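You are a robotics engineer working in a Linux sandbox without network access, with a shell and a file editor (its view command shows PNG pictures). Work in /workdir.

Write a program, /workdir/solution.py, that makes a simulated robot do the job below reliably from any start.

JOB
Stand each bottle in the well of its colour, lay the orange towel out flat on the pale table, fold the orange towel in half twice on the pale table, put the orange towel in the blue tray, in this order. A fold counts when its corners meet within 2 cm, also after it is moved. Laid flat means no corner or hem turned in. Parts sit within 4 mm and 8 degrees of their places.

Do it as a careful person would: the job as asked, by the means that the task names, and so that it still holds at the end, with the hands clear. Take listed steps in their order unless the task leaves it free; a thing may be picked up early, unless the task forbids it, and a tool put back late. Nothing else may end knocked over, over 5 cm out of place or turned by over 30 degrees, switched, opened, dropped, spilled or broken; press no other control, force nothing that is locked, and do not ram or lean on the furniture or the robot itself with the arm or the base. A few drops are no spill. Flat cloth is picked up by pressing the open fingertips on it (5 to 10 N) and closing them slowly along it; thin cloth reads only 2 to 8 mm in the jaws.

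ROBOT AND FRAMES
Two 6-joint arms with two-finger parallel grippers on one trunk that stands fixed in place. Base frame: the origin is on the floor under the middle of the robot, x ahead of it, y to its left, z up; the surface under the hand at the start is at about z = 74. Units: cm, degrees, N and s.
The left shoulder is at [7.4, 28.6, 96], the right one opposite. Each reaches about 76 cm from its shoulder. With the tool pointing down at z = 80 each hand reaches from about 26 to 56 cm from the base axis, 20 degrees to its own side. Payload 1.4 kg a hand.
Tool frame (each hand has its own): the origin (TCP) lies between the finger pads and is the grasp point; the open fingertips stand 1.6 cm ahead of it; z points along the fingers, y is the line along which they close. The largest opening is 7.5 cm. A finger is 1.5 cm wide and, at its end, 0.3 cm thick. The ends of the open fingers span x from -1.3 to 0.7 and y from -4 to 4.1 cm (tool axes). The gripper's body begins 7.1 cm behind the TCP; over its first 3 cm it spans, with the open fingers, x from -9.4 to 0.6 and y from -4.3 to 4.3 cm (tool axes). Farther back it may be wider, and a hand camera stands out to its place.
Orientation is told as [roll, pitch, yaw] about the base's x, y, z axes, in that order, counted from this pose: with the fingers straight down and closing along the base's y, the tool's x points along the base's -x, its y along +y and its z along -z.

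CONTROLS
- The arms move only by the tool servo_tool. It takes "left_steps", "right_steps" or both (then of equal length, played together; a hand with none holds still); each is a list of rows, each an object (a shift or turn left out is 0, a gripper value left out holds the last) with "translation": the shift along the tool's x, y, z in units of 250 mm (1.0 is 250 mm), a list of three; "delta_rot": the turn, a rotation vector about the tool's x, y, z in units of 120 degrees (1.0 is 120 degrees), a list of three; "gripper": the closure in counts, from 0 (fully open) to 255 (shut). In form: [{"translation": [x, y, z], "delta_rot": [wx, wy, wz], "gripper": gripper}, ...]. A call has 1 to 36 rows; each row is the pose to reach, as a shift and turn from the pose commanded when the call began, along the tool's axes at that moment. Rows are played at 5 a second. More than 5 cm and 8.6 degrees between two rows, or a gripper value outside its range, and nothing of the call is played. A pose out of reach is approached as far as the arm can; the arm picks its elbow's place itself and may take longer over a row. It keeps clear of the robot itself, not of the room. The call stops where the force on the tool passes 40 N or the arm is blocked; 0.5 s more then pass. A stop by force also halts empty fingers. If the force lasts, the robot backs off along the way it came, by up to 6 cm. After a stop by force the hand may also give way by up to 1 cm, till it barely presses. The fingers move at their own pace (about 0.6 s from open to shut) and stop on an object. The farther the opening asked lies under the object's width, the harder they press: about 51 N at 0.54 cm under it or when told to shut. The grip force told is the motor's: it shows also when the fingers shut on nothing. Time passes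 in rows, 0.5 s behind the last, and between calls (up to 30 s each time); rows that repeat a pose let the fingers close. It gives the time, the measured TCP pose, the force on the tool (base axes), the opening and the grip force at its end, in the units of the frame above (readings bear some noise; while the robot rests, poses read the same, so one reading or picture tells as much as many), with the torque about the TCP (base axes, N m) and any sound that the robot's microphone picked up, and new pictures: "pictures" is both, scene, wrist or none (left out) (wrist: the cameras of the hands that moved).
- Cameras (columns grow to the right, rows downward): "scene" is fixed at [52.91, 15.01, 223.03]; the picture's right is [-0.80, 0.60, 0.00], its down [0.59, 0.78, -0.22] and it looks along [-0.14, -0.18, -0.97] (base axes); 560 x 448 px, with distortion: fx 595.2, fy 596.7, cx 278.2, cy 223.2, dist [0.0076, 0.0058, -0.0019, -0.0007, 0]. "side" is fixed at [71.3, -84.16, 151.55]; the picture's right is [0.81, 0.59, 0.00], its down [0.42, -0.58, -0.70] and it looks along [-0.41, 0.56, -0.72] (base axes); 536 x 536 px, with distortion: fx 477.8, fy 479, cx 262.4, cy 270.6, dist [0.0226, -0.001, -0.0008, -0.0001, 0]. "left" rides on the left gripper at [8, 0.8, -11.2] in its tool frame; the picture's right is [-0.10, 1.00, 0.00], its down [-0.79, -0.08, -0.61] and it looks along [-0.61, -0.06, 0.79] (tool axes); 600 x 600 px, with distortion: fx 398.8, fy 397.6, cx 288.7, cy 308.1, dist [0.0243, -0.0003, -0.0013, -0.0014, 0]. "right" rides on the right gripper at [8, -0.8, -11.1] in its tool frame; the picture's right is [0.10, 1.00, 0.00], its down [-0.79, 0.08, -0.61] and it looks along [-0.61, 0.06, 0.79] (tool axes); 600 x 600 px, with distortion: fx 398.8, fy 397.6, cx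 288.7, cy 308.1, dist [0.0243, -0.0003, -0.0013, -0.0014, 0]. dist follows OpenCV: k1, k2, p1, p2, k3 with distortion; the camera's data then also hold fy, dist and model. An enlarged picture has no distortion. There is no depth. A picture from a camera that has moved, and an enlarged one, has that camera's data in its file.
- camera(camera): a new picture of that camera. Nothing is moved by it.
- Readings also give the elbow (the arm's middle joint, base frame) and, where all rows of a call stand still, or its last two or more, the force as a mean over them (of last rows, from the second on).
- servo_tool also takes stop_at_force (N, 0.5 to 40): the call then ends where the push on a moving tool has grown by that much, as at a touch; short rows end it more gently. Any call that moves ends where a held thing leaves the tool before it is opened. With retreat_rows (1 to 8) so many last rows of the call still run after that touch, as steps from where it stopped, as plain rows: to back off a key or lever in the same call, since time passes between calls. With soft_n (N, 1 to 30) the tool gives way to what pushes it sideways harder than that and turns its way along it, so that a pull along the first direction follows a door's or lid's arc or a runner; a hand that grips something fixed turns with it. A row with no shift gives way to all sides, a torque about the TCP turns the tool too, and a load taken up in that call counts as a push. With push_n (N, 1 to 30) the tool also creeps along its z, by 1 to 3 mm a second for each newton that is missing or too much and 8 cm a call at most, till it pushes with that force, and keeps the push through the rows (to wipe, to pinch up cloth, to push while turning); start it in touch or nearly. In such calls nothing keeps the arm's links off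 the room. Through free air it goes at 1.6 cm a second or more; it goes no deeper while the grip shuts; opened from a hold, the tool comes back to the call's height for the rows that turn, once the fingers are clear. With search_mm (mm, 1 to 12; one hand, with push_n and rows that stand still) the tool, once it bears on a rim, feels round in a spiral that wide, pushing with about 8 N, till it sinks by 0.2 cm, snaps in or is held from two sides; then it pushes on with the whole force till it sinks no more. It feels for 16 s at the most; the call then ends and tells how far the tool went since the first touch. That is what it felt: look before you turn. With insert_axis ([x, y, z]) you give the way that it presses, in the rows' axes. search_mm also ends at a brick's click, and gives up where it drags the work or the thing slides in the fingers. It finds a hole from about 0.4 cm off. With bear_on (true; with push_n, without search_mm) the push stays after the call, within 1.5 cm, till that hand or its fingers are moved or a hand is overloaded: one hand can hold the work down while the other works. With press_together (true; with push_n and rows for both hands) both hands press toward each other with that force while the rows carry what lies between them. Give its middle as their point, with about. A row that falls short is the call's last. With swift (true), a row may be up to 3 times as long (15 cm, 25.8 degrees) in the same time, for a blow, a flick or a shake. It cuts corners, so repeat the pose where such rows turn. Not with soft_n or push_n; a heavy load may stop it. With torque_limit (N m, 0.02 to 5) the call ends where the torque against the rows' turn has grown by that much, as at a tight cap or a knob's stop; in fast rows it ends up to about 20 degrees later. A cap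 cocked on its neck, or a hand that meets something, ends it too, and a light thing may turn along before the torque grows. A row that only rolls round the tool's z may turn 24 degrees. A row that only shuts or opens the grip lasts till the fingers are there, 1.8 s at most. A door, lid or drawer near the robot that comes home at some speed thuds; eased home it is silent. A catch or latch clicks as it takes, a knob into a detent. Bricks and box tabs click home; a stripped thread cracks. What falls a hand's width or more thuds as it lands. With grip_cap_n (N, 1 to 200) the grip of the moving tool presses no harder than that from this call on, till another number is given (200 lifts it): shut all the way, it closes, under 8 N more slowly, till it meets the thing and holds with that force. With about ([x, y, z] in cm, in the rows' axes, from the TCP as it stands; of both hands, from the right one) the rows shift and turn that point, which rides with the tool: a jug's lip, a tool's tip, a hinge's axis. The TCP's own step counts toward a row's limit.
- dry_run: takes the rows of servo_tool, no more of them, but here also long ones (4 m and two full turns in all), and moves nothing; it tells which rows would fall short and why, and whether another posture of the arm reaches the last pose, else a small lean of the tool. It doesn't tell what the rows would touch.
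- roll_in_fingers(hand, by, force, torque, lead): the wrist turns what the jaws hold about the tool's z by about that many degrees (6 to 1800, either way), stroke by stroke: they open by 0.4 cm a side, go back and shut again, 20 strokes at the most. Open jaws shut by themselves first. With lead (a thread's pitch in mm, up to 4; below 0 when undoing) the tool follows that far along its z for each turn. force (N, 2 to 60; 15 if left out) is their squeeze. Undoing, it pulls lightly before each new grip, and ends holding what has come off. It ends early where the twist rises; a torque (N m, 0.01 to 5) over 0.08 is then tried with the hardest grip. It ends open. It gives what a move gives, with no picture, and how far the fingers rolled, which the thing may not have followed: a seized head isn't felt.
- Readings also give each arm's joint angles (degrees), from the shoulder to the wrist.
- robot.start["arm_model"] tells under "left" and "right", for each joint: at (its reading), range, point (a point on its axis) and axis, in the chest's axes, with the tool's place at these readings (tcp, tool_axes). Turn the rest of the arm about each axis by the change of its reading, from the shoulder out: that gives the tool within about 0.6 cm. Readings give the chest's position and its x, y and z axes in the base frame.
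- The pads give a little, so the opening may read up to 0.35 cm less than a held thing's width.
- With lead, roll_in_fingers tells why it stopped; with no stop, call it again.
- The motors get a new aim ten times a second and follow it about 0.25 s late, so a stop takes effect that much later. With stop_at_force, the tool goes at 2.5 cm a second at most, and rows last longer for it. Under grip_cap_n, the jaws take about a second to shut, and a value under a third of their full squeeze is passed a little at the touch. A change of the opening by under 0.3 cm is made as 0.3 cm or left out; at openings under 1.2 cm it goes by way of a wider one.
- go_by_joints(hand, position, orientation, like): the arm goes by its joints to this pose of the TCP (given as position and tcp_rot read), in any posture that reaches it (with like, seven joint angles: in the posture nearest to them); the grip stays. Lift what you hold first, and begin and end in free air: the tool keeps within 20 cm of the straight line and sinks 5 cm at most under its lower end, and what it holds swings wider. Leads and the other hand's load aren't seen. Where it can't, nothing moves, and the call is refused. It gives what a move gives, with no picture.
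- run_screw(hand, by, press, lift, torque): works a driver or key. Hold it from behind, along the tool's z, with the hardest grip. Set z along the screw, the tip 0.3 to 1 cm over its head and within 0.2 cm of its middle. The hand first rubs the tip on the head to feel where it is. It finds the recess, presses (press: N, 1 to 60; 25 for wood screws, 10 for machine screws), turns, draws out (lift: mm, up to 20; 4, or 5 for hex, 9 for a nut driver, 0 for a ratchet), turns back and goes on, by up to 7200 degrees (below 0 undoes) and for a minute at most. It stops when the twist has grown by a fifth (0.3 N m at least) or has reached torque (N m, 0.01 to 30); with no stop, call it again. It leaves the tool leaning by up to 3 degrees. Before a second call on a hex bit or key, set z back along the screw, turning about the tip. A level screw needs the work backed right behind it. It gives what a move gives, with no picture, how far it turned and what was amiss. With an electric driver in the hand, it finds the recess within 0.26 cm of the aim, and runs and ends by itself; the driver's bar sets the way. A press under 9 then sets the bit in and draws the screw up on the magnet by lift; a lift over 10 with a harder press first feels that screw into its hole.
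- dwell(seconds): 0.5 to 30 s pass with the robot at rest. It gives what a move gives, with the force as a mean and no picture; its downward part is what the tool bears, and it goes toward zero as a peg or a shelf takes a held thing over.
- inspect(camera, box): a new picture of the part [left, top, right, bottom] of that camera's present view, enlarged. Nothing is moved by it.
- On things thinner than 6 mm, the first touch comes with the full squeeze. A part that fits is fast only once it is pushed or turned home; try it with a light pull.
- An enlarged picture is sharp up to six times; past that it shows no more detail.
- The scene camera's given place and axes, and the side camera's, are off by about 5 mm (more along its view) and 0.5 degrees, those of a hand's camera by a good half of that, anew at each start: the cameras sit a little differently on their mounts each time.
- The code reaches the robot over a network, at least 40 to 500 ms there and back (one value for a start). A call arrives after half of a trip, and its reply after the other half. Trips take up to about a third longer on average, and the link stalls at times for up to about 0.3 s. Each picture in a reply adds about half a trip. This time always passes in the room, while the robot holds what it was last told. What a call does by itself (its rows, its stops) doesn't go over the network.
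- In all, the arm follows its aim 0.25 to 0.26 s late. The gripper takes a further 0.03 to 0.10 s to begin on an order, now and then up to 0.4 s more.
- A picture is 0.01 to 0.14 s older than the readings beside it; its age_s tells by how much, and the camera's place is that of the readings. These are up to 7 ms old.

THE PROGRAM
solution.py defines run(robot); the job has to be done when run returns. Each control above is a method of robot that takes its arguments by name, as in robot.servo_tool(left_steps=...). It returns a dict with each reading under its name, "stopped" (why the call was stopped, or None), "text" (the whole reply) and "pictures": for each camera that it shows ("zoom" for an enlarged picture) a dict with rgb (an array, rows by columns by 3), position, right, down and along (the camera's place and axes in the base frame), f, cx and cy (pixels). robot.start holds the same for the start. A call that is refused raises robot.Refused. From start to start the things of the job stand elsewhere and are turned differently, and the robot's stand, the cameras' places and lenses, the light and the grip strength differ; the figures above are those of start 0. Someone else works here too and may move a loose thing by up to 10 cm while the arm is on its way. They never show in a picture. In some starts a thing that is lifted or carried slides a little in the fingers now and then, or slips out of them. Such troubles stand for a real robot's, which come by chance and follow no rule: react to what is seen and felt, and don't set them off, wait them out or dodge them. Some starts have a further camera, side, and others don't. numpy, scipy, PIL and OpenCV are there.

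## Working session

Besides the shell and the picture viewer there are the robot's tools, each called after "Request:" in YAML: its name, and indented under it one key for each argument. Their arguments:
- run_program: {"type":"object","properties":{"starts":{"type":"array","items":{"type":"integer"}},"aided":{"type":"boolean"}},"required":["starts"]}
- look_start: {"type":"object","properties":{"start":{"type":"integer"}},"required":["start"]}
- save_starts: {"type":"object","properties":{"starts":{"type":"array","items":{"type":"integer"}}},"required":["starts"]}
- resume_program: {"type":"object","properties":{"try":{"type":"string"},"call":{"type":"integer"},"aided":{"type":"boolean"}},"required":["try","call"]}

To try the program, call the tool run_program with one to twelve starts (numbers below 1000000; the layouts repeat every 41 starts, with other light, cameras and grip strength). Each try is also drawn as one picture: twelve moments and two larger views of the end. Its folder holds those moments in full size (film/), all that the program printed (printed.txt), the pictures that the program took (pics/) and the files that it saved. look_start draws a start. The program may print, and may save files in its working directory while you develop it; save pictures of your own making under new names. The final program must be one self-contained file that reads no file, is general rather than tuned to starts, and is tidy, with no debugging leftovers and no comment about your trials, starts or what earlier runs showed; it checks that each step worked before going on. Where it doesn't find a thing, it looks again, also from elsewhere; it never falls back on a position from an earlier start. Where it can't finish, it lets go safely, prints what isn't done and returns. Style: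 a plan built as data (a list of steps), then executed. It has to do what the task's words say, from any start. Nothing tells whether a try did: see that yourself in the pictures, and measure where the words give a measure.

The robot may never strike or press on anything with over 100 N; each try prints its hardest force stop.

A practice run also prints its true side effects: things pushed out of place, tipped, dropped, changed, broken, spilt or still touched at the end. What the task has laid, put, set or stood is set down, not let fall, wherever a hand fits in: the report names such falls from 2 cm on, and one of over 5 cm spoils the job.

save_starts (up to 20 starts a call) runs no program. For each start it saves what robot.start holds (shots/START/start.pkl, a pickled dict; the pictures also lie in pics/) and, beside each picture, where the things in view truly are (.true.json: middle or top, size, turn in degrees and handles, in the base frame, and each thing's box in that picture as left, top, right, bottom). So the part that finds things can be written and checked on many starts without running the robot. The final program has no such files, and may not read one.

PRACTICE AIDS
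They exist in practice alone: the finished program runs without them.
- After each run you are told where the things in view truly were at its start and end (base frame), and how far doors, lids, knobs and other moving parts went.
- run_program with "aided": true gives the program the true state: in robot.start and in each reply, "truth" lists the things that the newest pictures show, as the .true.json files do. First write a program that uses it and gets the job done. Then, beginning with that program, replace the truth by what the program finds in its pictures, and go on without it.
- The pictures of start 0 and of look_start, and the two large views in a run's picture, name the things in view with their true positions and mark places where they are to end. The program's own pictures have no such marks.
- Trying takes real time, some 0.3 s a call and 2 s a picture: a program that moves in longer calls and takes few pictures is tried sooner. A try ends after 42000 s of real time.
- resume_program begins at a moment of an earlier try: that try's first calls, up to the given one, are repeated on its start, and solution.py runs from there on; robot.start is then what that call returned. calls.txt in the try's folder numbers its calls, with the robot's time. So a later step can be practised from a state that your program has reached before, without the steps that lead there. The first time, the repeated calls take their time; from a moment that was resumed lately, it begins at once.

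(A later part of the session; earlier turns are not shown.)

View /workdir/viz/a.jpg

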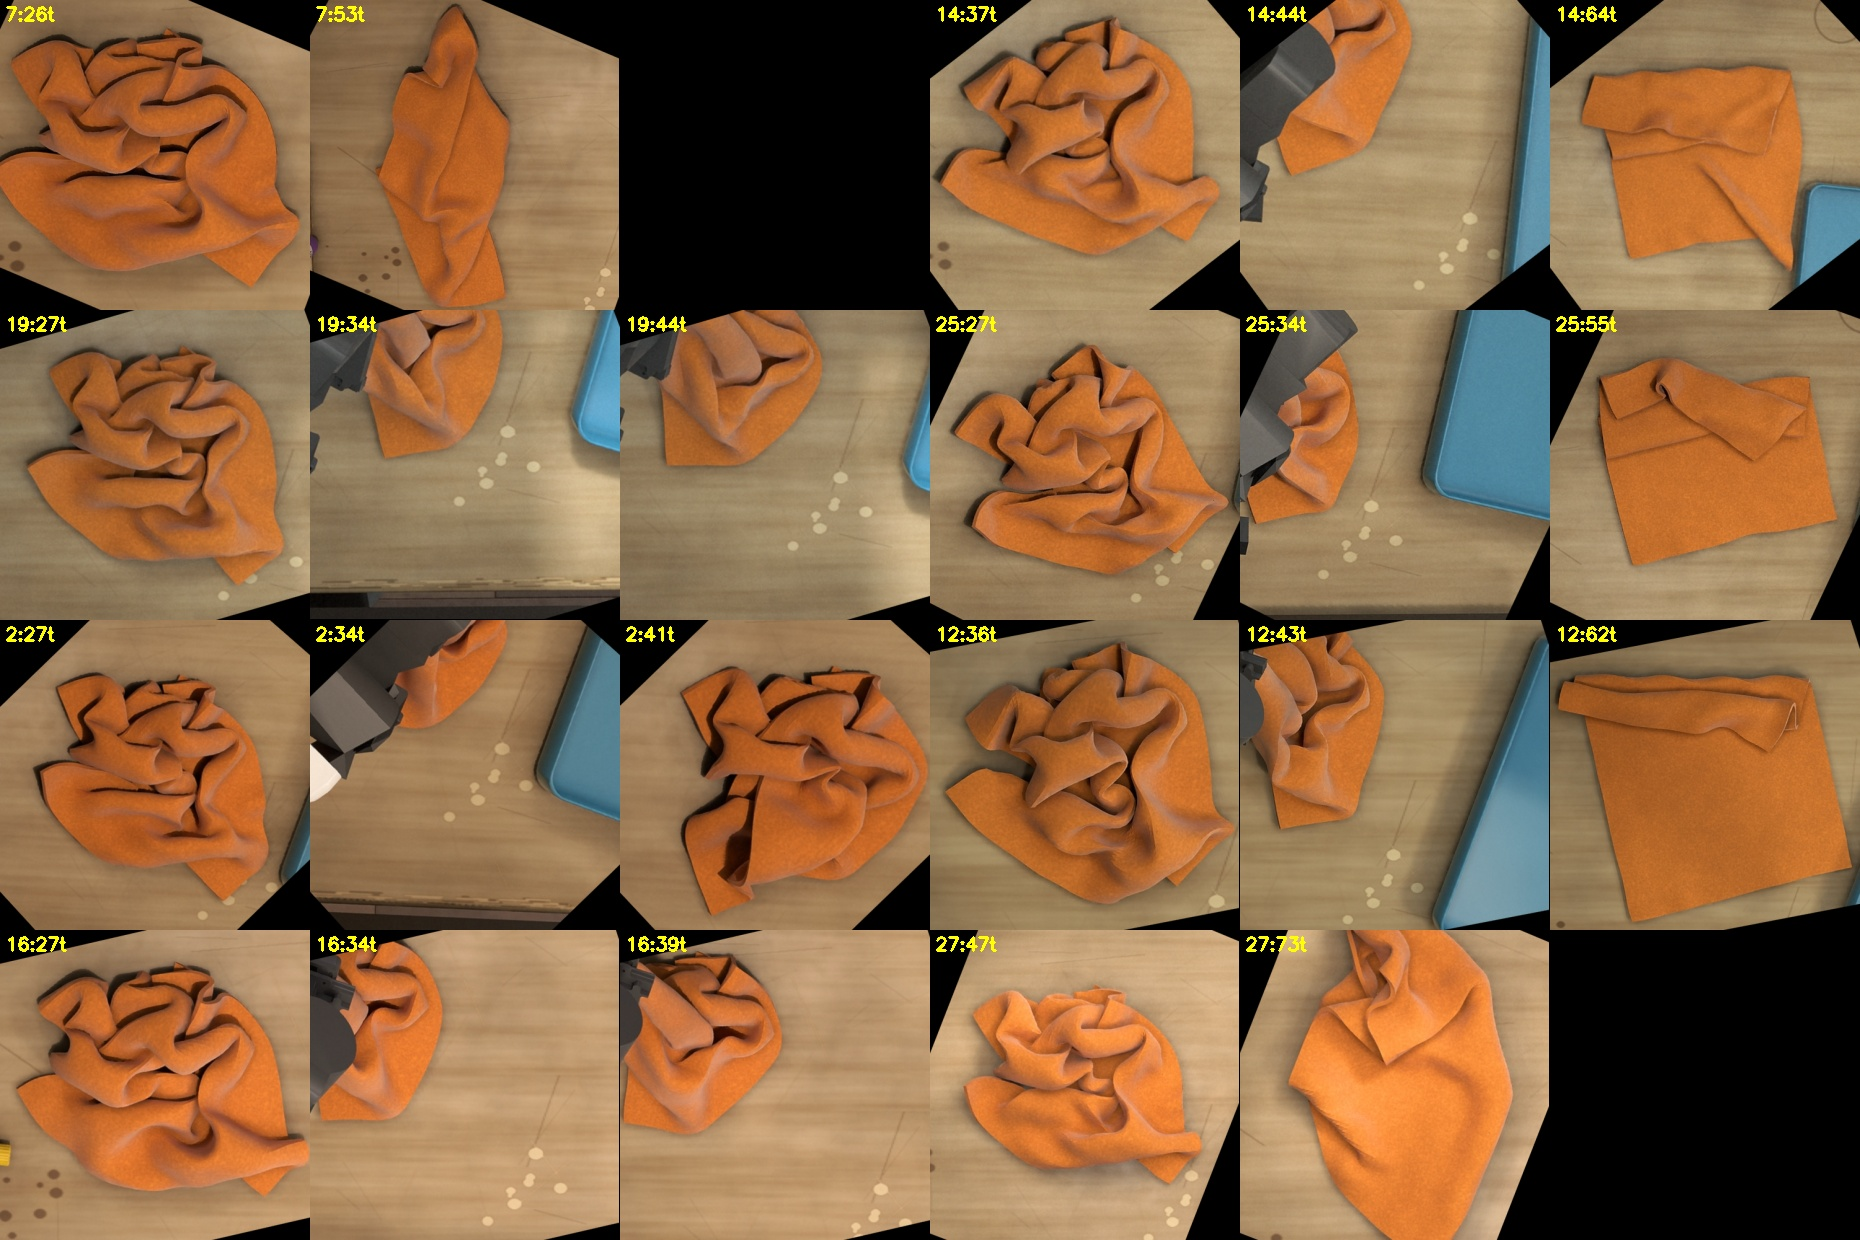

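```bash
cd /workdir && for r in 040_start7 040_start27 040_start14 040_start25 040_start12 039_start7 039_start10; do echo == $r; grep -E "stop_at_force.: 7" $r/log.txt | sed 's/err.*F/F/; s/{.stop_at_force.: 7}//' | cut -c1-150 | head -6; done; awk -F'[][ ]' '$2>=37 && $2<=39' runs/040_start19/log.txt | cut -c1-330; python3 dev/s.py 040_start7,040_start27,040_start14,040_start19,040_start25,040_start12 8 230 26 105 side
```

```text
== 040_start7
== 040_start27
== 040_start14
== 040_start25
== 040_start12
== 039_start7
== 039_start10
[37 51s]    mv r tip [30.47 -8.01 89.2 ] err [-0.27  0.07  0.03] 0.31 F [1.4 2.3 0.5] w 6.17   
[38 52s]    mv r tip [30.67 -8.3  79.32] err [-0.09 -0.22 -0.12] 0.39 F [-2.2 -0.9 -0.3] w 6.17   
[39 54s]    mv r tip [30.59 -8.26 75.02] err [-0.17 -0.18  0.58] 0.36 F [-0.4 -0.8  1.4] w 6.16  stopped in row 3 (right hand): the force on the tool passed its limit at 40 N (the readings are from after the stop); the commanded pose is now the measured one ['stops so far: 1, the hardest at 40 N']
[39 54s] second tip: stopped in row 3 (right hand): the force on the tool passed its limit at 40 N (the readings are from after the stop); the commanded pose is now the measured one
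27grep: 040_start7/log.txt: No such file or directory
grep: 040_start27/log.txt: No such file or directory
grep: 040_start14/log.txt: No such file or directory
grep: 040_start25/log.txt: No such file or directory
grep: 040_start12/log.txt: No such file or directory
grep: 039_start7/log.txt: No such file or directory
grep: 039_start10/log.txt: No such file or directory
```

View /workdir/viz/a.jpg

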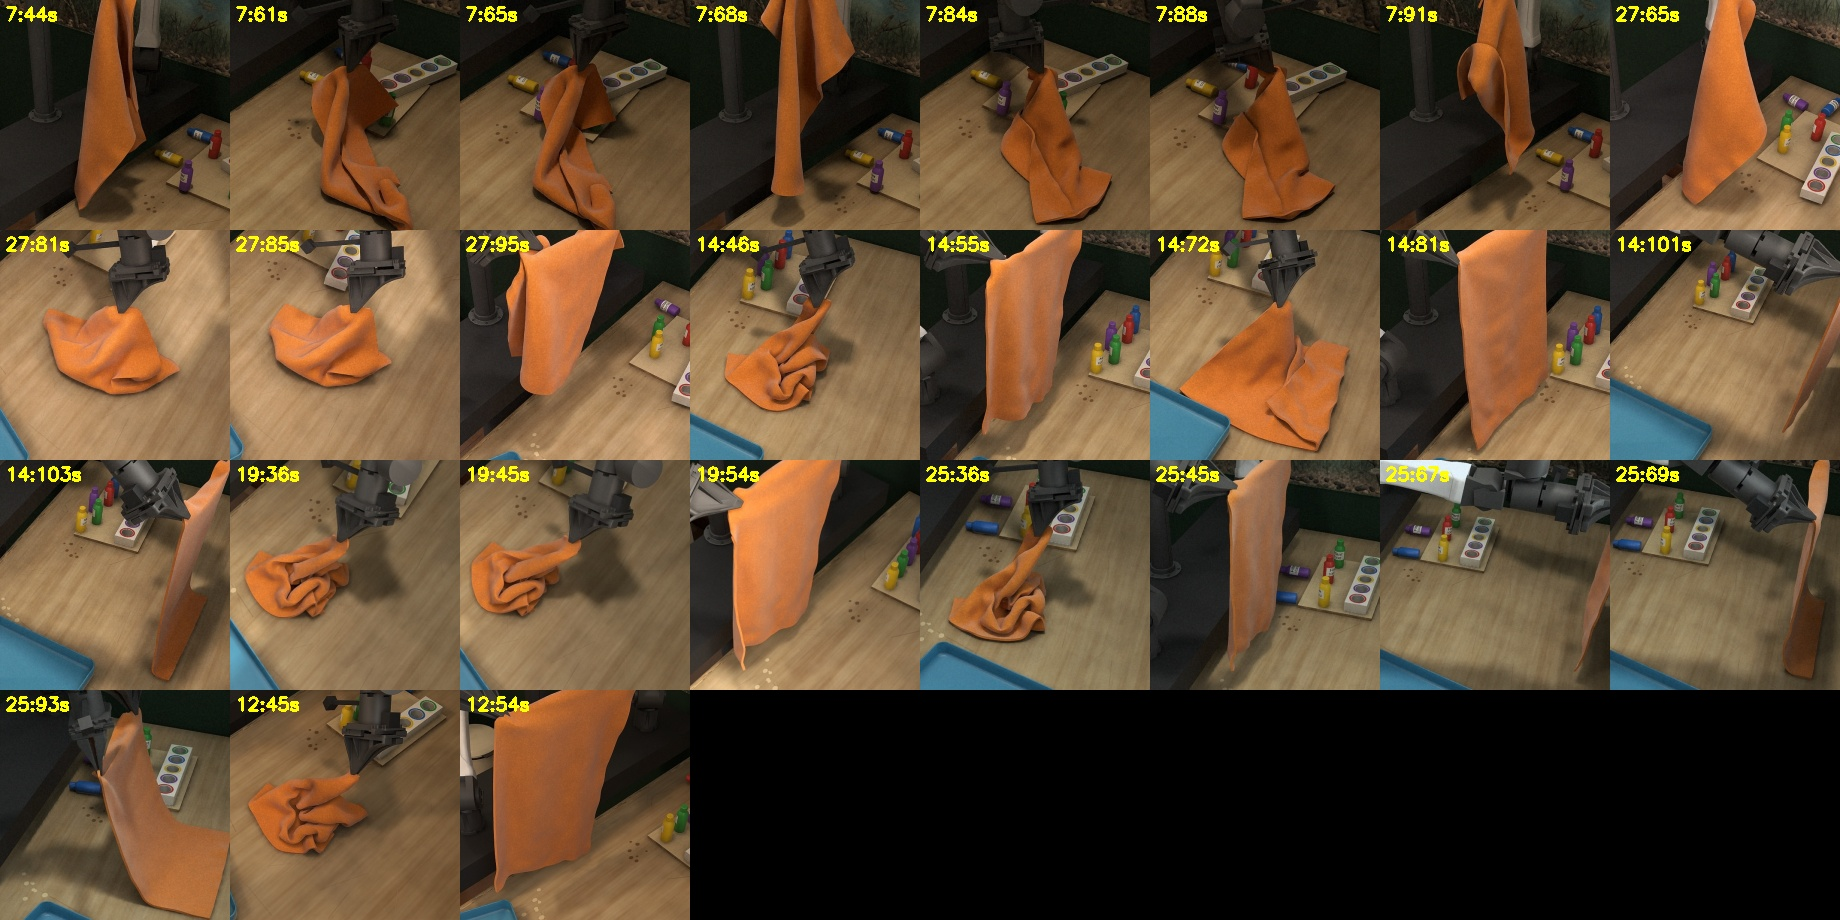

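```bash
cd /workdir && for r in 040_start7 040_start27 040_start14 040_start12 040_start16 039_start7 039_start10; do echo == $r; grep -E "stop_at_force.: 7" runs/$r/log.txt | sed 's/err.*F/F/; s/{.stop_at_force.: 7}//; s/the commanded.*//; s/stopped in//; s/the push on the tool//' | cut -c1-140 | head -6; done; awk -F'[][ ]' '$2>=26 && $2<=37' runs/040_start7/log.txt | grep -v carry| sed 's/{.push_n.*}//' | cut -c1-170 | tail -12; awk -F'[][ ]' '$2>=114 && $2<=138' runs/040_start14/log.txt | grep -E "TRUE|TOWEL|crease|far edge|take" | cut -c1-240;  awk -F'[][ ]' '$2>=80' runs/040_start25/log.txt | grep -E "TRUE|TOWEL|crease|far edge|take|STEP" | cut -c1-200
```

```text
== 040_start7
[38 64s]    mv l tip [ 34.89   4.15 116.  ] F [ 0.3 -0.8  1. ] w 0.24   
[38 64s]    mv r tip [ 34.79 -28.81 115.96] F [ 0.5 -0.3  2.1] w 0.42   
== 040_start27
[59 112s]    mv l tip [ 38.65  11.89 115.82] F [ 0.1 -0.8 -1. ] w 0.23   
[59 112s]    mv r tip [ 33.92 -20.82 115.78] F [0.3 0.6 1.5] w 0.31   
[93 182s]    mv l tip [ 37.1    4.4  116.92] F [-1.2 -1.6 -2. ] w 0.39   row 2 (left hand): the force on the tool changed by as much as was 
[93 182s]    mv r tip [ 34.2  -13.62 116.52] F [-1.1  2.5 -1.9] w 0.51   row 2 (left hand): the force on the tool changed by as much as was 
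[121 250s]    mv l tip [ 38.22  11.42 116.02] F [ 1.2 -2.2  0.4] w 0.31   
[121 250s]    mv r tip [ 34.11 -20.66 116.03] F [0.5 1.9 0.8] w 0.27   
== 040_start14
[53 79s]    mv l tip [ 36.15  -2.1  116.63] F [-0.3  0.2 -1.3] w 0.27   row 2 (left hand): the force on the tool changed by as much as was a
[53 79s]    mv r tip [ 34.12 -27.54 116.17] F [0.5 1.2 0.4] w 0.43   row 2 (left hand): the force on the tool changed by as much as was aske
[79 130s]    mv l tip [ 36.21  -1.03 116.53] F [-0.9  0.1 -1.7] w 0.29   row 2 (left hand): the force on the tool changed by as much as was 
[79 130s]    mv r tip [ 34.88 -28.42 115.68] F [ 0.   0.1 -0.6] w 0.21   row 2 (left hand): the force on the tool changed by as much as was 
[150 243s]    mv l tip [ 36.45  -0.29 116.85] F [-0.1 -0.1 -1.3] w 0.59   row 2 (left hand): the force on the tool changed by as much as was
[150 243s]    mv r tip [ 34.47 -28.83 116.01] F [ 1.1 -0.3  0.4] w 0.51   row 2 (left hand): the force on the tool changed by as much as was
== 040_start12
[52 89s]    mv l tip [ 36.62   0.55 116.9 ] F [-1.2 -1.8 -1.9] w 0.25   row 2 (left hand): the force on the tool changed by as much as was a
[52 89s]    mv r tip [ 33.85 -28.21 115.77] F [-1.4  2.9 -2.7] w 0.38   row 2 (left hand): the force on the tool changed by as much as was a
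== 040_start16
[47 82s]    mv l tip [ 34.9    1.59 116.49] F [ 0.9 -4.9  1.3] w 0.25   
[47 82s]    mv r tip [ 34.69 -29.65 115.91] F [-0.3  3.7 -1.7] w 0.78   
[103 196s]    mv l tip [ 34.22   0.18 116.58] F [-1.6 -0.8 -2.6] w 0.69   row 4 (left hand): the force on the tool changed by as much as was
[103 196s]    mv r tip [ 34.44 -28.36 116.1 ] F [-0.6  0.9  0.6] w 0.39   row 4 (left hand): the force on the tool changed by as much as was
== 039_start7
[34 61s]    mv l tip [ 35.18  -0.45 114.38] F [-0.9  0.8 -0.7] w 0.25   row 2 (left hand): the force on the tool changed by as much as was a
[34 61s]    mv r tip [ 34.58 -24.78 114.29] F [-0.7  2.  -3.5] w 0.55   row 2 (left hand): the force on the tool changed by as much as was a
[78 148s]    mv l tip [ 34.19  -0.53 114.93] F [ 0.4 -1.5 -0.7] w 0.38   row 2 (left hand): the force on the tool changed by as much as was 
[78 148s]    mv r tip [ 34.78 -24.4  114.03] F [0.8 0.7 0.3] w 0.24   row 2 (left hand): the force on the tool changed by as much as was ask
== 039_start10
[34 58s]    mv l tip [ 34.24   1.15 114.31] F [ 0.3 -0.6 -1.3] w 0.26   row 2 (left hand): the force on the tool changed by as much as was a
[34 58s]    mv r tip [ 34.54 -24.77 114.15] F [ 0.5  0.5 -0.1] w 0.2   row 2 (left hand): the force on the tool changed by as much as was as
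[78 143s]    mv l tip [ 34.89   1.49 114.83] F [-0.4  0.  -1.4] w 0.58   row 2 (left hand): the force on the tool changed by as much as was 
[78 143s]    mv r tip [ 34.23 -24.87 114.18] F [ 0.5 -0.7 -0.2] w 0.26   row 2 (left hand): the force on the tool changed by as much as was 
[27 43s]    mv r tip [ 32.82 -21.86  88.79] err [-0.03 -0.09 -0.11] 0.21 F [ 1.3 -0.7 -0.1] w 5.57   
[28 45s]    mv l tip [50.97 -3.27 80.13] err [-0.01 -0.15  0.26] 0.43 F [ 0.1 -0.4  1.1] w 5.56   
[28 45s]    mv r tip [ 33.02 -21.77  79.61] err [ 0.16  0.01 -0.02] 0.32 F [-0.2 -0.5  1. ] w 5.57   
[31 47s]    mv l tip [51.07 -3.39 75.09] err [ 0.09 -0.26  0.22] 0.57 F [ 1.6 -1.6  3. ] w 5.54   
[31 47s]    mv r tip [ 32.96 -21.85  74.66] err [ 0.1  -0.08  0.04] 0.31 F [0.5 0.1 0.7] w 5.57   
[32 51s]    mv l tip [51.79 -5.46 74.62] err [ 0.44  0.39 -0.25] 2.03 F [-3.   4.6  6.4] w 0.5   
[33 54s]    mv r tip [ 35.03 -21.73  74.28] err [-0.58  0.33 -0.32] 2.05 F [-4.   0.3  8.1] w 0.43   
[34 56s]    mv l tip [51.27 -5.9  77.27] err [-0.48 -0.39 -0.82] 0.27 F [-0.1  0.6 -1. ] w 0.29   
[34 56s]    mv r tip [ 35.68 -21.93  77.4 ] err [ 0.59 -0.15 -0.37] 0.65 F [-0.2  0.6 -1.1] w 0.43   
[36 56s]       TRUE [ 52.2 -14.4  74.3  47.2  -5.   74.3  39.7  -0.1  76.9  34.6 -21.6  78.2] top 81.3 open 0.28 gaps03,12,01,23 [19.02  8.96 10.65 22.1 ]
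[37 60s]    mv l tip [ 34.78  -1.63 115.82] err [-0.22  0.36 -0.17] 0.72 F [ 0.9 -0.1 -1.1] w 0.24   
[37 60s]    mv r tip [ 34.72 -22.81 115.87] err [-0.27  0.2  -0.11] 1.54 F [ 1.4  0.2 -0.1] w 0.42   
[114 189s] TOWEL area 1365.22 at [ 45.31 -16.19] -4.48 sides [29.03 44.71 29.52 45.  ] ragged 0.81 flaws [1.0, 0.4, 0.3, 1.1]
[114 189s]       TRUE [ 68.  -30.2  74.3  69.5  -0.8  74.6  24.6   0.9  74.3  23.1 -28.   74.3] top 75.0 open 1.0 gaps03,12,01,23 [44.95 44.93 29.44 28.94]
[114 189s] take edge 7.26 {'left': (np.float64(-130.0), array([-0.26, -0.31, -0.91])), 'right': (np.float64(-58.0), array([-0.11,  0.18, -0.98]))}
[124 204s]       TRUE [ 67.4 -30.2  74.3  69.   -0.6  74.6  27.1  -2.   77.4  27.1 -25.   77.4] top 79.0 open 0.97 gaps03,12,01,23 [40.63 41.92 29.64 23.  ]
[126 207s] far edge [30.33 -1.14  0.  ] -0.6 {'left': array([ 2.72, -2.69,  0.77]), 'right': array([2.58, 3.27, 0.32])}
[127 207s]       TRUE [ 53.  -30.6  74.3  54.8  -1.4  74.6  30.2  -1.7 100.1  29.  -25.7 101.1] top 102.7 open 0.58 gaps03,12,01,23 [24.5  24.6  29.26 24.03]
[129 212s] crease 87 [0.9 0.4]
[132 213s]       TRUE [ 53.  -30.7  74.3  54.6  -1.3  74.6  50.8  -3.2  75.7  49.4 -26.9  76.2] top 77.8 open 0.51 gaps03,12,01,23 [ 5.23  4.25 29.44 23.74]
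[138 221s] TOWEL area 685.36 at [ 41.97 -16.85] -4.89 sides [30.15 21.59 29.03 22.13] ragged 1.1 flaws [0.3, 0.8, 3.7, 0.2]
[138 221s]       TRUE [ 53.  -30.7  74.3  54.8  -1.4  74.6  53.5  -1.   76.6  53.4 -29.   76.2] top 76.6 open 0.52 gaps03,12,01,23 [ 1.75  1.36 29.36 28.  ]
[138 221s] take edge 1.09 {'left': (np.float64(50.0), array([ 0.,  0., -1.])), 'right': (np.float64(-58.0), array([ 0.05, -0.09, -0.99]))}
[80 128s] TOWEL area 1341.82 at [50.74 -5.92] 1.17 sides [28.78 45.05 29.39 45.06] ragged 0.59 flaws [0.3, 0.2, 0.3, 0.7]
[80 128s]       TRUE [ 28.4 -20.8  75.4  28.    8.   74.3  73.2   9.3  74.3  73.6 -20.5  74.3] top 75.4 open 1.0 gaps03,12,01,23 [45.2  45.22 28.8  29.8 ]
[80 128s] STEP fold the towel in half 1
[80 128s] take edge 0.15 {'left': (np.float64(-125.0), array([-0.06, -0.09, -0.99])), 'right': (np.float64(127.0), array([ 0.,  0., -1.]))}
[90 145s]       TRUE [ 31.1 -17.6  79.1  31.5   5.5  77.4  72.5   9.2  74.3  73.  -20.4  74.3] top 79.2 open 0.97 gaps03,12,01,23 [41.99 41.17 23.1  29.6 ]
[92 148s] far edge [30.23  0.12  0.  ] 0.71 {'left': array([ 3.09, -2.26,  0.51]), 'right': array([2.98, 2.22, 0.17])}
[93 148s]       TRUE [ 33.7 -17.8 102.6  33.8   6.1 100.9  57.9   8.7  74.3  58.6 -20.7  74.3] top 102.6 open 0.58 gaps03,12,01,23 [25.07 24.24 23.9  29.41]
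[95 153s] crease 86 [0.47 0.71]
[98 154s]       TRUE [ 55.4 -17.7  78.1  53.1   6.4  76.1  57.6   8.9  74.3  58.6 -20.7  74.3] top 78.1 open 0.52 gaps03,12,01,23 [ 4.39  5.15 24.21 29.62]
[104 163s] TOWEL area 672.32 at [46.77 -5.94] 1.62 sides [29.55 22.33 29.12 22.06] ragged 0.56 flaws [0.3, 0.2, 0.3, 0.1]
[104 163s]       TRUE [ 58.1 -20.   74.9  56.6   8.2  76.6  57.6   8.9  74.4  58.6 -20.7  74.3] top 76.6 open 0.52 gaps03,12,01,23 [ 0.86  1.22 28.24 29.62]
[104 163s] STEP turn the halved towel 1
[113 184s] TOWEL area 658.13 at [41.86 -8.41] 4.32 sides [21.69 28.91 22.02 29.37] ragged 0.71 flaws [0.3, 0.6, 0.1, 0.1]
[113 184s]       TRUE [ 28.3 -20.1  74.9  56.6 -17.7  76.6  57.3 -18.6  74.3  27.9 -20.7  74.3] top 76.6 open 0.51 gaps03,12,01,23 [ 0.72  1.14 28.4  29.47]
[113 184s] STEP fold the towel in half again 1
[113 184s] take edge 4.34 {'left': (np.float64(-129.0), array([-0.23, -0.46, -0.86])), 'right': (np.float64(131.0), array([-0.04,  0.24, -0.97]))}
[123 201s]       TRUE [ 31.8 -18.2  81.2  56.2 -17.9  76.6  56.9 -18.9  74.3  31.9 -17.7  77.7] top 81.2 open 0.47 gaps03,12,01,23 [ 0.51  1.22 24.4  25.03]
[125 204s] far edge [29.14 -0.25  0.  ] -0.48 {'left': array([ 3.1 , -3.38,  0.97]), 'right': array([3.22, 3.07, 0.39])}
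[126 204s]       TRUE [ 36.4 -19.2  85.3  56.2 -17.9  76.6  56.9 -18.9  74.3  37.3 -17.6  82.2] top 85.3 open 0.39 gaps03,12,01,23 [ 1.84  1.22 19.84 19.64]
[130 208s]       TRUE [ 52.  -17.9  80.7  56.4 -17.7  76.7  57.1 -18.8  74.4  52.7 -16.2  77.5] top 80.7 open 0.25 gaps03,12,01,23 [1.84 1.3  4.4  5.11]
[136 217s] TOWEL area 347.53 at [49.41 -8.27] 6.57 sides [22.51 14.65 23.08 13.93] ragged 0.83 flaws [1.8, 0.3, 3.0, 1.0]
[136 217s]       TRUE [ 58.1 -19.3  75.6  57.  -18.4  75.   57.1 -18.8  74.3  56.2 -18.5  77.3] top 77.5 open 0.27 gaps03,12,01,23 [2.06 0.41 1.42 0.95]
[136 217s] STEP put the towel in the tray 1
[144 229s]       TRUE [ 56.3 -15.6  80.1  54.4 -15.7  79.3  54.2 -17.4  76.1  54.9 -15.5  81.3] top 81.6 open 0.23 gaps03,12,01,23 [1.4  1.71 1.9  2.02]
[149 239s]       TRUE [ 47.9 -51.4 103.9  48.6 -50.4 102.2  47.1 -50.   99.6  49.6 -49.9 105.4] top 105.5 open 0.1 gaps03,12,01,23 [2.27 1.55 1.22 2.5 ]
[152 244s]       TRUE [ 29.2 -47.7  79.9  30.2 -46.8  78.3  31.  -47.4  75.   30.7 -46.3  82. ] top 82.0 open 0.25 gaps03,12,01,23 [2.05 1.   1.35 1.14]
[158 250s] TOWEL area 341.07 at [ 39.71 -44.45] -22.22 sides [13.89 21.43 14.54 22.07] ragged 1.51 flaws [1.4, 0.9, 3.4, 0.4]
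[158 250s]       TRUE [ 26.2 -47.7  75.1  28.2 -47.5  75.   30.6 -47.5  74.7  26.3 -46.5  76. ] top 77.9 open 0.28 gaps03,12,01,23 [1.2  2.4  2.01 4.41]
```

```bash
cd /workdir && awk -F'[][ ]' '$2>=130 && $2<=135' runs/040_start14/log.txt | grep -E "mv|carry" | sed 's/array//g' | cut -c1-230;  awk -F'[][ ]' '$2>=95 && $2<=101 || $2>=127 && $2<=132' runs/040_start25/log.txt | grep -E "mv|carry" | sed 's/array//g' | cut -c1-230; python3 - <<'E'
import sys;sys.path.insert(0,'/workdir/dev')
from s import *
I=[('14:%d%s'%(n,k[0]),im) for n,im,k in items('040_start14',123,138)]+[('25:%d%s'%(n,k[0]),im) for n,im,k in items('040_start25',97,999)]
montage([i[1] for i in I],7,'/workdir/viz/a.jpg',[i[0] for i in I],265)
E
```

```text
[130 213s]    mv l tip [50.45 -4.71 76.27] err [0.08 0.02 0.27] 0.56 F [-4.9  2.7  0.3] w 0.26   
[130 213s]    mv r tip [ 47.37 -29.02  75.99] err [ 0.06 -0.    0.  ] 1.06 F [-1.6  0.8  0.6] w 0.34   
[133 215s]    mv l tip [52.63 -3.29 76.48] err [0.08 0.2  0.22] 0.85 F [-5.3  4.1  0. ] w 5.53   
[133 215s]    mv r tip [ 49.41 -30.26  76.34] err [-0.05 -0.13 -0.02] 0.5 F [-1.7  1.6  0.7] w 5.45   
[134 217s]    mv l tip [54.87 -1.08 79.98] err [-0.09  0.21 -0.23] 0.93 F [-1.5  1.1 -0.7] w 5.53   
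[134 217s]    mv r tip [ 52.16 -32.46  80.04] err [ 0.08 -0.03 -0.32] 0.43 F [-0.1 -0.6 -0.9] w 5.45   
[135 218s]    mv l tip [51.98  2.   88.  ] err [-0.01  0.31 -0.  ] 1.13 F [ 2.8 -1.8 -1.4] w 5.53   
[135 218s]    mv r tip [ 52.26 -32.46  87.76] err [ 0.2  -0.03 -0.24] 0.42 F [-2.1  0.3 -1.3] w 5.45   
[95 153s]   carry [('l', ([52.88,  7.26, 76.  ]), ([ -0., -15.,  -0.])), ('r', ([ 54.27, -18.41,  76.  ]), ([15.,  0., -0.]))] 0.55
[96 154s]    mv l tip [52.89  6.87 76.08] err [ 0.02 -0.37  0.08] 1.3 F [-5.7  2.6  0.6] w 0.37   
[96 154s]    mv r tip [ 54.85 -17.97  75.89] err [ 0.57  0.43 -0.11] 0.56 F [-4.8  0.  -0.4] w 0.25   
[99 156s]    mv l tip [54.88  8.79 76.78] err [ 0.14 -0.05  0.28] 0.28 F [-6.   3.  -0.3] w 5.52   
[99 156s]    mv r tip [ 55.89 -19.45  76.09] err [ 0.16  0.38 -0.31] 0.47 F [ 4.9  1.1 -1.5] w 5.52   
[100 158s]    mv l tip [57.28 10.97 80.6 ] err [-0.02 -0.1   0.1 ] 0.22 F [-4.9  2.1  0.7] w 5.52   
[100 158s]    mv r tip [ 55.42 -21.92  79.6 ] err [ 0.26  0.33 -0.35] 0.51 F [ 4.1  1.3 -0.4] w 5.52   
[101 159s]    mv l tip [54.4  14.03 87.9 ] err [ 0.11 -0.04 -0.1 ] 0.33 F [ 5.1 -1.7  0.2] w 5.52   
[101 159s]    mv r tip [ 49.47 -21.92  88.07] err [ 0.05 -0.01  0.07] 0.31 F [5.1 0.1 1. ] w 5.52   
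[127 207s]    mv l tip [49.93  0.21 78.87] err [ 0.2  -0.09  0.38] 1.15 F [-5.3  0.1  0.6] w 0.56   
[127 207s]    mv r tip [ 50.77 -16.08  78.68] err [-0.04  0.19  0.17] 1.31 F [-3.6  1.3  1.3] w 0.71   
[127 207s]   carry [('l', ([52.11,  0.48, 77.2 ]), ([-30.,  -0.,  -0.])), ('r', ([ 53.21, -16.12,  77.2 ]), ([ 30., -15.,   0.]))] 3.04
[128 208s]    mv l tip [52.27  0.31 77.56] err [ 0.15 -0.18  0.37] 0.93 F [-5.7  1.8  0.2] w 0.56   
[128 208s]    mv r tip [ 52.96 -15.85  77.35] err [-0.24  0.25  0.13] 1.15 F [-4.   0.1  0.6] w 0.71   
[131 210s]    mv l tip [53.28  2.4  78.03] err [-0.06  0.22  0.02] 0.82 F [ 4.  -2.5 -0.2] w 5.49   
[131 210s]    mv r tip [ 55.25 -17.27  77.37] err [-0.09  0.14  0.03] 0.33 F [-3.8  1.   0.8] w 5.52   
[132 212s]    mv l tip [53.32  5.44 81.72] err [-0.16  0.08  0.1 ] 0.96 F [ 4.2 -1.9  0.4] w 5.49   
[132 212s]    mv r tip [ 58.12 -19.23  81.26] err [-0.19  0.02 -0.08] 0.25 F [ 4.1  1.  -0.5] w 5.52   
```

View /workdir/viz/a.jpg

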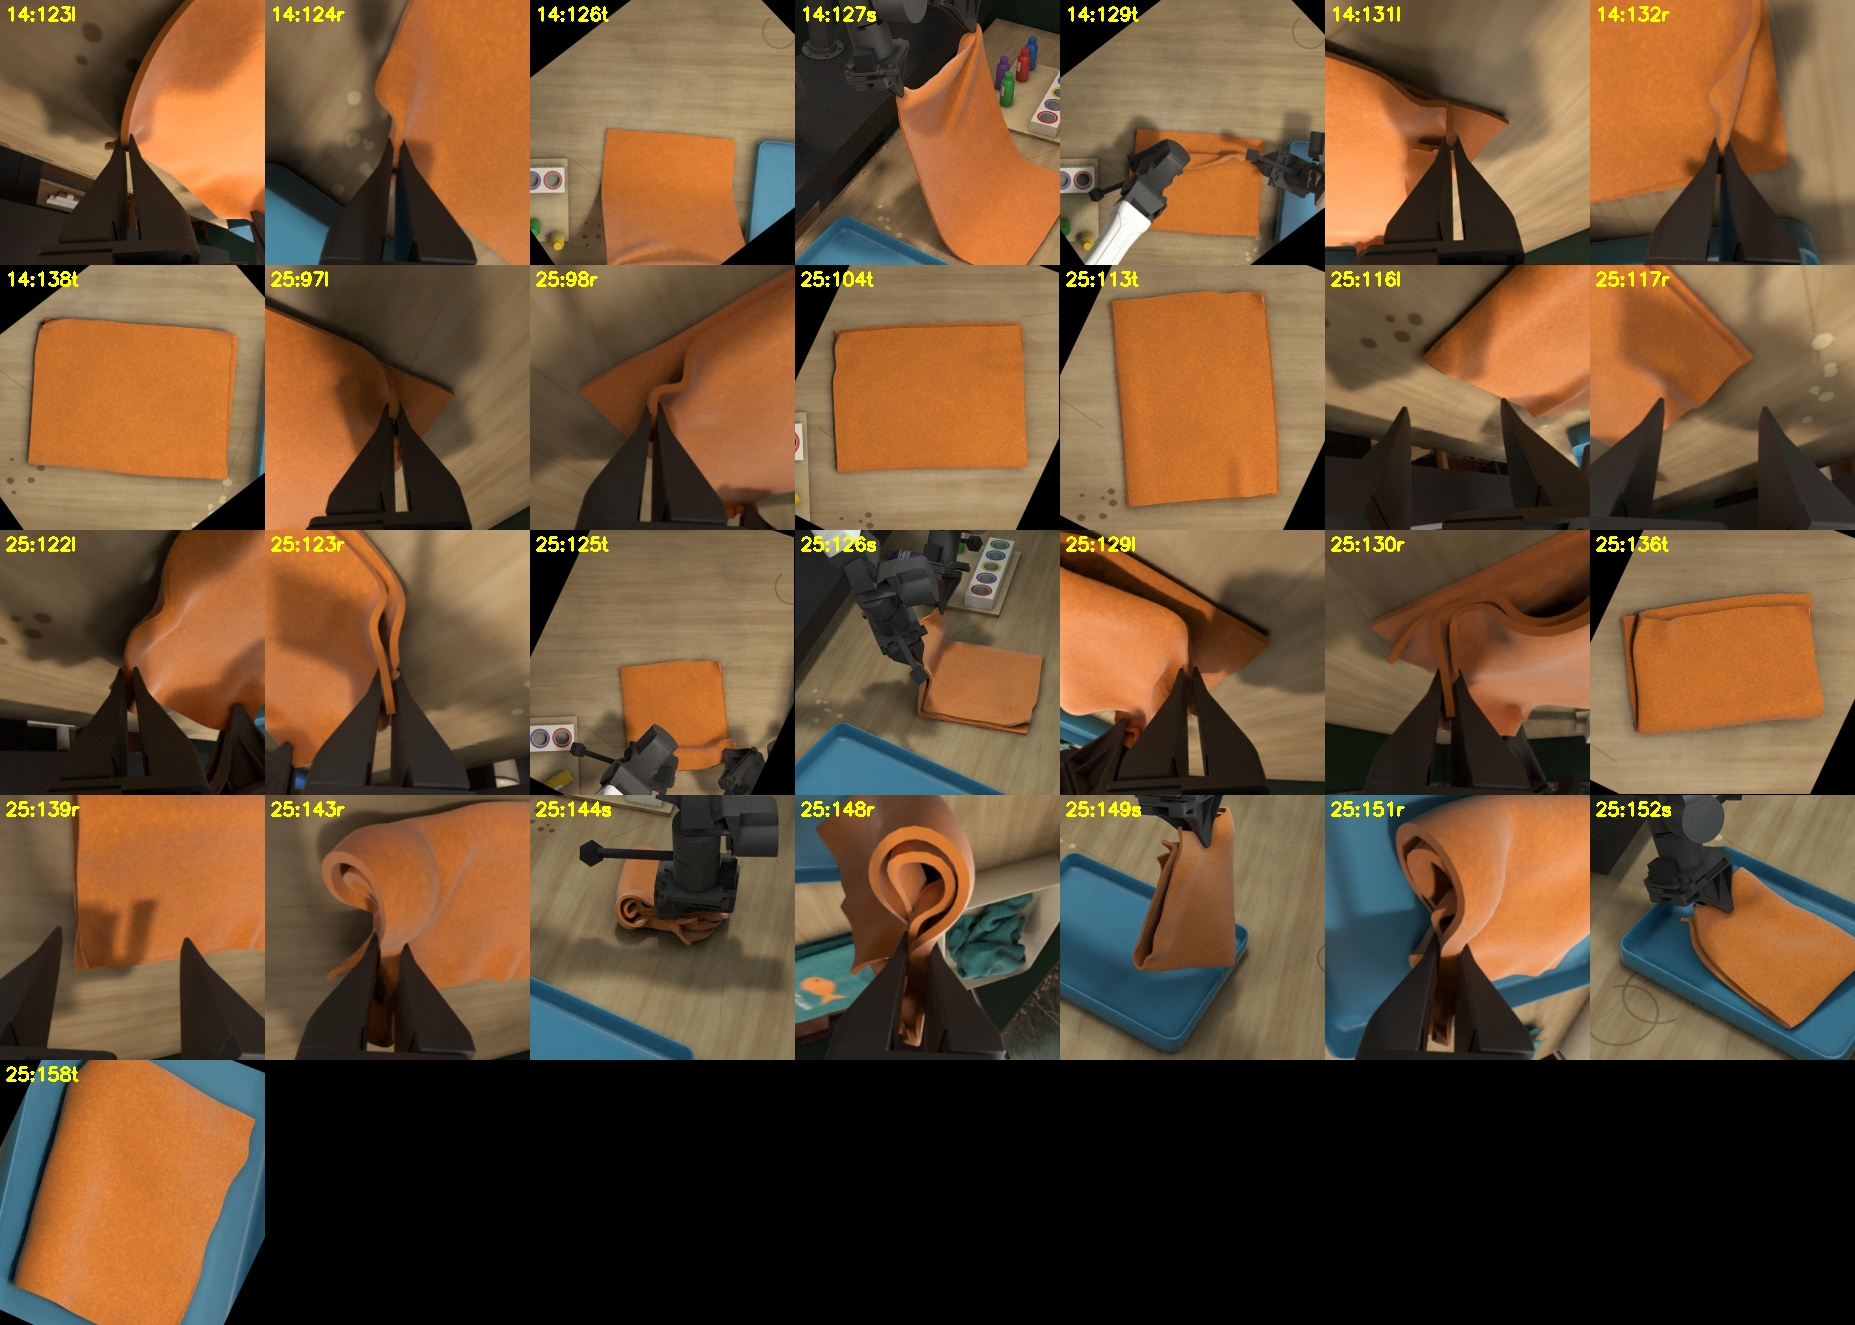

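```bash
cd /workdir
cat > /tmp/e.py <<'E'
import sys;sys.path.insert(0,'/workdir/dev')
from ed import *
fn('p7_cloth','let_go','''
def let_go(rig, outward, obstacles, pat=False):
    """Open the jaws with the inner fingers at rest, and leave each the way that its hem points.

    With pat, those fingers dab the hem down as they pass over it.
    """
    aims, widths = {hand: rig.arms[hand].aim for hand in outward}, np.arange(1.5, 5.6)

    def leg(hand, width, along, rise):
        aim = aims[hand]
        drift = aim.R[:, 1] * np.sign(aim.R[:, 1] @ outward[hand])
        pose = shifted(aim, drift * (width - 0.5) / 2 + along * outward[hand] + rise * UP)
        lowest = placed(pose, FINGERTIP)[2] - abs(drift[2]) * width / 2
        return shifted(pose, max(TABLE_Z + 0.9 - lowest, 0) * UP)

    def room_along(hand, way):
        return min(clearance(hand, stacked(way), obstacles + [PLATE_BERTH], widths[-1]).min(), 0.3)

    rig.move({hand: [leg(hand, w, 0, 0) for w in widths] for hand in aims}, opening=widths, loaded=True)
    dabs = [(at + 0.2 * k, rise) for at in (0.7, 1.8) for k, rise in enumerate((0.2, -1.1, -1.1, 0.3))]
    path = dabs + [(3, 2), (3.5, 4)] if pat else [(0.6, 0.3), (1, 2), (1.5, 4)]
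    rig.move({hand: max(([leg(hand, widths[-1], share * along, rise) for along, rise in path]
                         for share in (1, 0.5, 0)), key=partial(room_along, hand)) for hand in aims},
             speed=6, loaded=True)
    raise_hands(rig, obstacles, outward)
''')
s=open('/workdir/src/p8_towel.py').read()
s=s.replace(', obstacles, stroke=0.5)',', obstacles)').replace('for hand, side in HANDS.items()}, obstacles)','for hand, side in HANDS.items()},\n           obstacles, pat=True)')
open('/workdir/src/p8_towel.py','w').write(s)
sub('p8_towel','((6, 27), 0.4)','((6, 27), 0.6)')
fn('p8_towel','take_tips','''
def take_tips(rig, room, lane):
    """Pinch up one tip of a crumpled towel, draw its neighbour out of the folds, and add that one.

    Gives the yaws to the cloth of those hands that got hold of it.
    """
    obstacles, pairs = room.obstacles(), corner_pairs(room.towel)
    corners = [pair[0] for pair in pairs] + find_corners(room.towel)
    first, pinch, pose = plan_tip(rig, room, lane, "left", corners)
    yaws = take_tip(rig, room, "left", pinch, pose)
    aslant = turn_by(50 * heading(pinch.inward - 90)) @ attitude(pinch.inward + yaws["left"])
    neighbours = [right.point for left, right in pairs if left is first]
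    for second, draw in itertools.product(neighbours[:1], (21, 25)):
        way = heading(bearing(first.point - second) - 33)
        spot = np.clip(second + draw * way + 17 * UP, [27, -30, 0], [58, lane.p[1] + 16, 99])
        carry(rig, [({"left": Pose(spot, aslant)}, 30)], obstacles, speed=12)
        track = second + np.arange(draw - 8)[:, None] * way
        clear_view(rig, track.mean(0) + circle(12), obstacles, ["right"])
        room.towel = find_towel(rig.look_around(track.mean(0), 22), partial(behind_arms, rig))
        dbg_side(rig)  #dbg
        rated = [(norm(track - corner.point).min(), corner) for corner in find_corners(room.towel)]
        rated.sort(key=lambda pair: pair[0] / 3 + np.sqrt(min(pair[1].flaw, 25)))
        try:
            plan = plan_tip(rig, room, lane, "right", [corner for off, corner in rated if off < 10])
            return {**yaws, **take_tip(rig, room, "right", *plan[1:])}
        except Trouble:
            dbg("second tip:", sys.exc_info()[1])  #dbg
            rig.set_jaws(["right"], 5.0)
            raise_hands(rig, obstacles, ["right"])
    return yaws
''')
sub('p8_towel','depth * inward + LAYER * UP','depth * inward + 1.4 * UP')
sub('p8_towel','''over(12, 42, 33, 0, 60)], obstacles, stop_at_force=7)
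        span = hand_span(rig)
''','''over(12, 42, 34, 0, 60)], obstacles, stop_at_force=7)
        span = hand_span(rig) - 0.7
''')
sub('p8_towel','span > TOWEL_WIDTH + 1','span > TOWEL_WIDTH + 2')
sub('p8_towel','''        yaws = take_edge(rig, room, edge, 1, lane, -SPLAY)[0] if edge else take_tips(rig, room, lane)
        shake_out(rig, room, lane, yaws)
''','''        shake_out(rig, room, lane, take_tips(rig, room, lane))
''')
fn('p8_towel','put_in_tray','''
def put_in_tray(rig, room):
    """Take the folded towel by its second crease, which holds all layers, and trail it in."""
    hand, obstacles = "right", room.obstacles(but=["tray"])
    crease = edge_between(*fit_sheet(room.towel).corners[:2])
    pinch = Pinch(placed(crease, [5.5, -1, 4 * LAYER]), bearing(crease.R[:, 0]), FULL_OPENING, 15.0)

    def place():
        return Pose(placed(room.tray, [0, 7, 0.4]), room.tray.R @ turn("z", -90))

    then = joined(shifted(place(), 5 * UP), inverted(crease))
    cost, poses = plan_pinches(rig, {hand: pinch}, room.obstacles(), 4, {hand: then})
    dbg("put", cost, yaw_of(poses[hand].R), poses[hand].R[:, 2])  #dbg
    if np.isinf(cost):
        raise Trouble("the folded towel is out of reach")
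    hover(rig, poses, room.obstacles(), pinch.opening)
    confirm_towel(rig, hand, crease.p + 2 * UP)
    pinch_cloth(rig, {hand: pinch}, poses)
    dbg_hold(rig, True)  #dbg

    def over(line, ahead, height, lean):
        R = line.R @ turn("y", -lean) @ crease.R.T @ poses[hand].R
        return {hand: Pose(placed(line, [ahead, -1, height]), R)}, 15

    carry(rig, [over(crease, 7, 8, 8), over(crease, 10, 17, 15)], obstacles, speed=10)
    survey_tray(rig, room)
    carry(rig, [over(place(), 11, 17, 18)], obstacles, speed=10, rest=2)
    dbg_hold(rig, True)  #dbg
    carry(rig, [over(place(), 10, 10, 20), over(place(), 7, 5.5, 12), over(place(), 4.8, 2.8, 0)],
          obstacles, speed=6)
    dbg_hold(rig, True)  #dbg
    let_go(rig, {hand: room.tray.R[:, 1]}, obstacles)
    survey_towel(rig, room, 4 * LAYER)
''')
E
python3 /tmp/e.py; cat src/res.py | cut -c1-200; python3 dev/mkres.py 040_start25; cat > src/t18.py <<'E'
PICS=True
def run(robot):
    rig=resumed_rig(robot);room=Room();tries=Counter()
    survey_bench(rig,room);survey_towel(rig,room)
    print([(s.name,carry_out(rig,room,s,tries)) for s in towel_steps()[5:6]],tries)
E
python3 dev/build.py res t18
```

```text
import base64
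def resumed_rig(robot):
    cal=pickle.loads(base64.b64decode('gASVJQMAAAAAAAB9lCiMBmVycm9yc5R9lCiMBGxlZnSUjBZudW1weS5fY29yZS5tdWx0aWFycmF5lIwMX3JlY29uc3RydWN0lJOUjAVudW1weZSMB25kYXJyYXmUk5RLAIWUQwFilIeUUpQoSwFLEIWUaAeMBWR0e
    start=dict(robot.dwell(seconds=0.5));start['pictures']={}
    for c in ('left','right','scene'):
        o=robot.camera(camera=c);start['pictures'][c]=o['pictures'][c];_take_truth(o)
    class Proxy:
        def __getattr__(self,k): return start if k=='start' else getattr(robot,k)
    rig=Rig(Proxy());_S['n']=4
    for h,a in rig.arms.items(): a.errors=cal['errors'][h]
    rig.scene.pose=Pose(*cal['scene']);rig.balance=cal['balance'];save_cal(rig)
    return rig
2287 lines
```

Request:
resume_program:
  try: "040_start25"
  call: 113
  aided: true

```text
start 25: the program ran to its end; ended at 268 s after 66 calls; force stops 0; side effects: none; picture: runs/041_start25/film.png
truly, at the start (base frame, cm): white bottle holder middle [39.8, 26.2, 76.3], turned -88.0 degrees; green treatment bottle middle [30.5, 34.9, 78.9], turned -8.0 degrees; blue treatment bottle middle [21.0, 14.1, 75.4], turned -83.0 degrees; yellow treatment bottle middle [32.0, 15.0, 78.9], turned -72.0 degrees; purple treatment bottle middle [20.4, 27.3, 75.4], turned 93.0 degrees; red treatment bottle middle [30.0, 25.8, 78.9], turned 69.0 degrees; orange towel middle [33.2, -14.8, 76.2], its own corners [[42.5, -13.6, 74.3], [34.8, -4.2, 74.3], [26.6, -3.5, 77.4], [23.4, -24.1, 74.5]], 30% lying open; pale table top [50.0, -24.2, 74.0], turned 90.0 degrees; towel tray top [40.7, -44.9, 74.4], turned -103.0 degrees; small project board middle [34.8, 26.1, 74.4], turned -88.0 degrees; blue tray middle [40.7, -44.9, 75.7], turned -103.0 degrees
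truly, at the end (base frame, cm): white bottle holder middle [39.8, 26.2, 76.3], turned -88.0 degrees; green treatment bottle middle [30.5, 34.9, 78.9], turned -8.0 degrees; blue treatment bottle middle [21.0, 14.1, 75.4], turned -83.0 degrees; yellow treatment bottle middle [29.9, 18.3, 76.4], turned -147.0 degrees; purple treatment bottle middle [20.4, 27.3, 75.4], turned 93.0 degrees; red treatment bottle middle [30.0, 25.8, 78.9], turned 69.0 degrees; orange towel middle [41.4, -44.8, 76.4], its own corners [[31.1, -46.5, 74.9], [32.1, -46.9, 74.7], [33.9, -47.5, 74.7], [30.5, -48.7, 77.9]], 23% lying open; pale table top [50.0, -24.2, 74.0], turned 90.0 degrees; towel tray top [40.7, -44.9, 74.4], turned -103.0 degrees; blue tray middle [40.7, -44.9, 75.7], turned -103.0 degrees; small project board middle [34.8, 26.1, 74.4], turned -88.0 degrees; folded teal t-shirt middle [32.9, -86.9, 76.9], turned -89.0 degrees
lay the towel out flat: no tip of the towel is in reach of the left hand
lay the towel out flat: no tip of the towel is in reach of the left hand
lay the towel out flat: no tip of the towel is in reach of the left hand
lay the towel out flat: no tip of the towel is in reach of the left hand
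[('put the towel in the tray', False)] Counter({'lay the towel out flat': 4, 'fold the towel in half again': 1, 'put the towel in the tray': 1})
```

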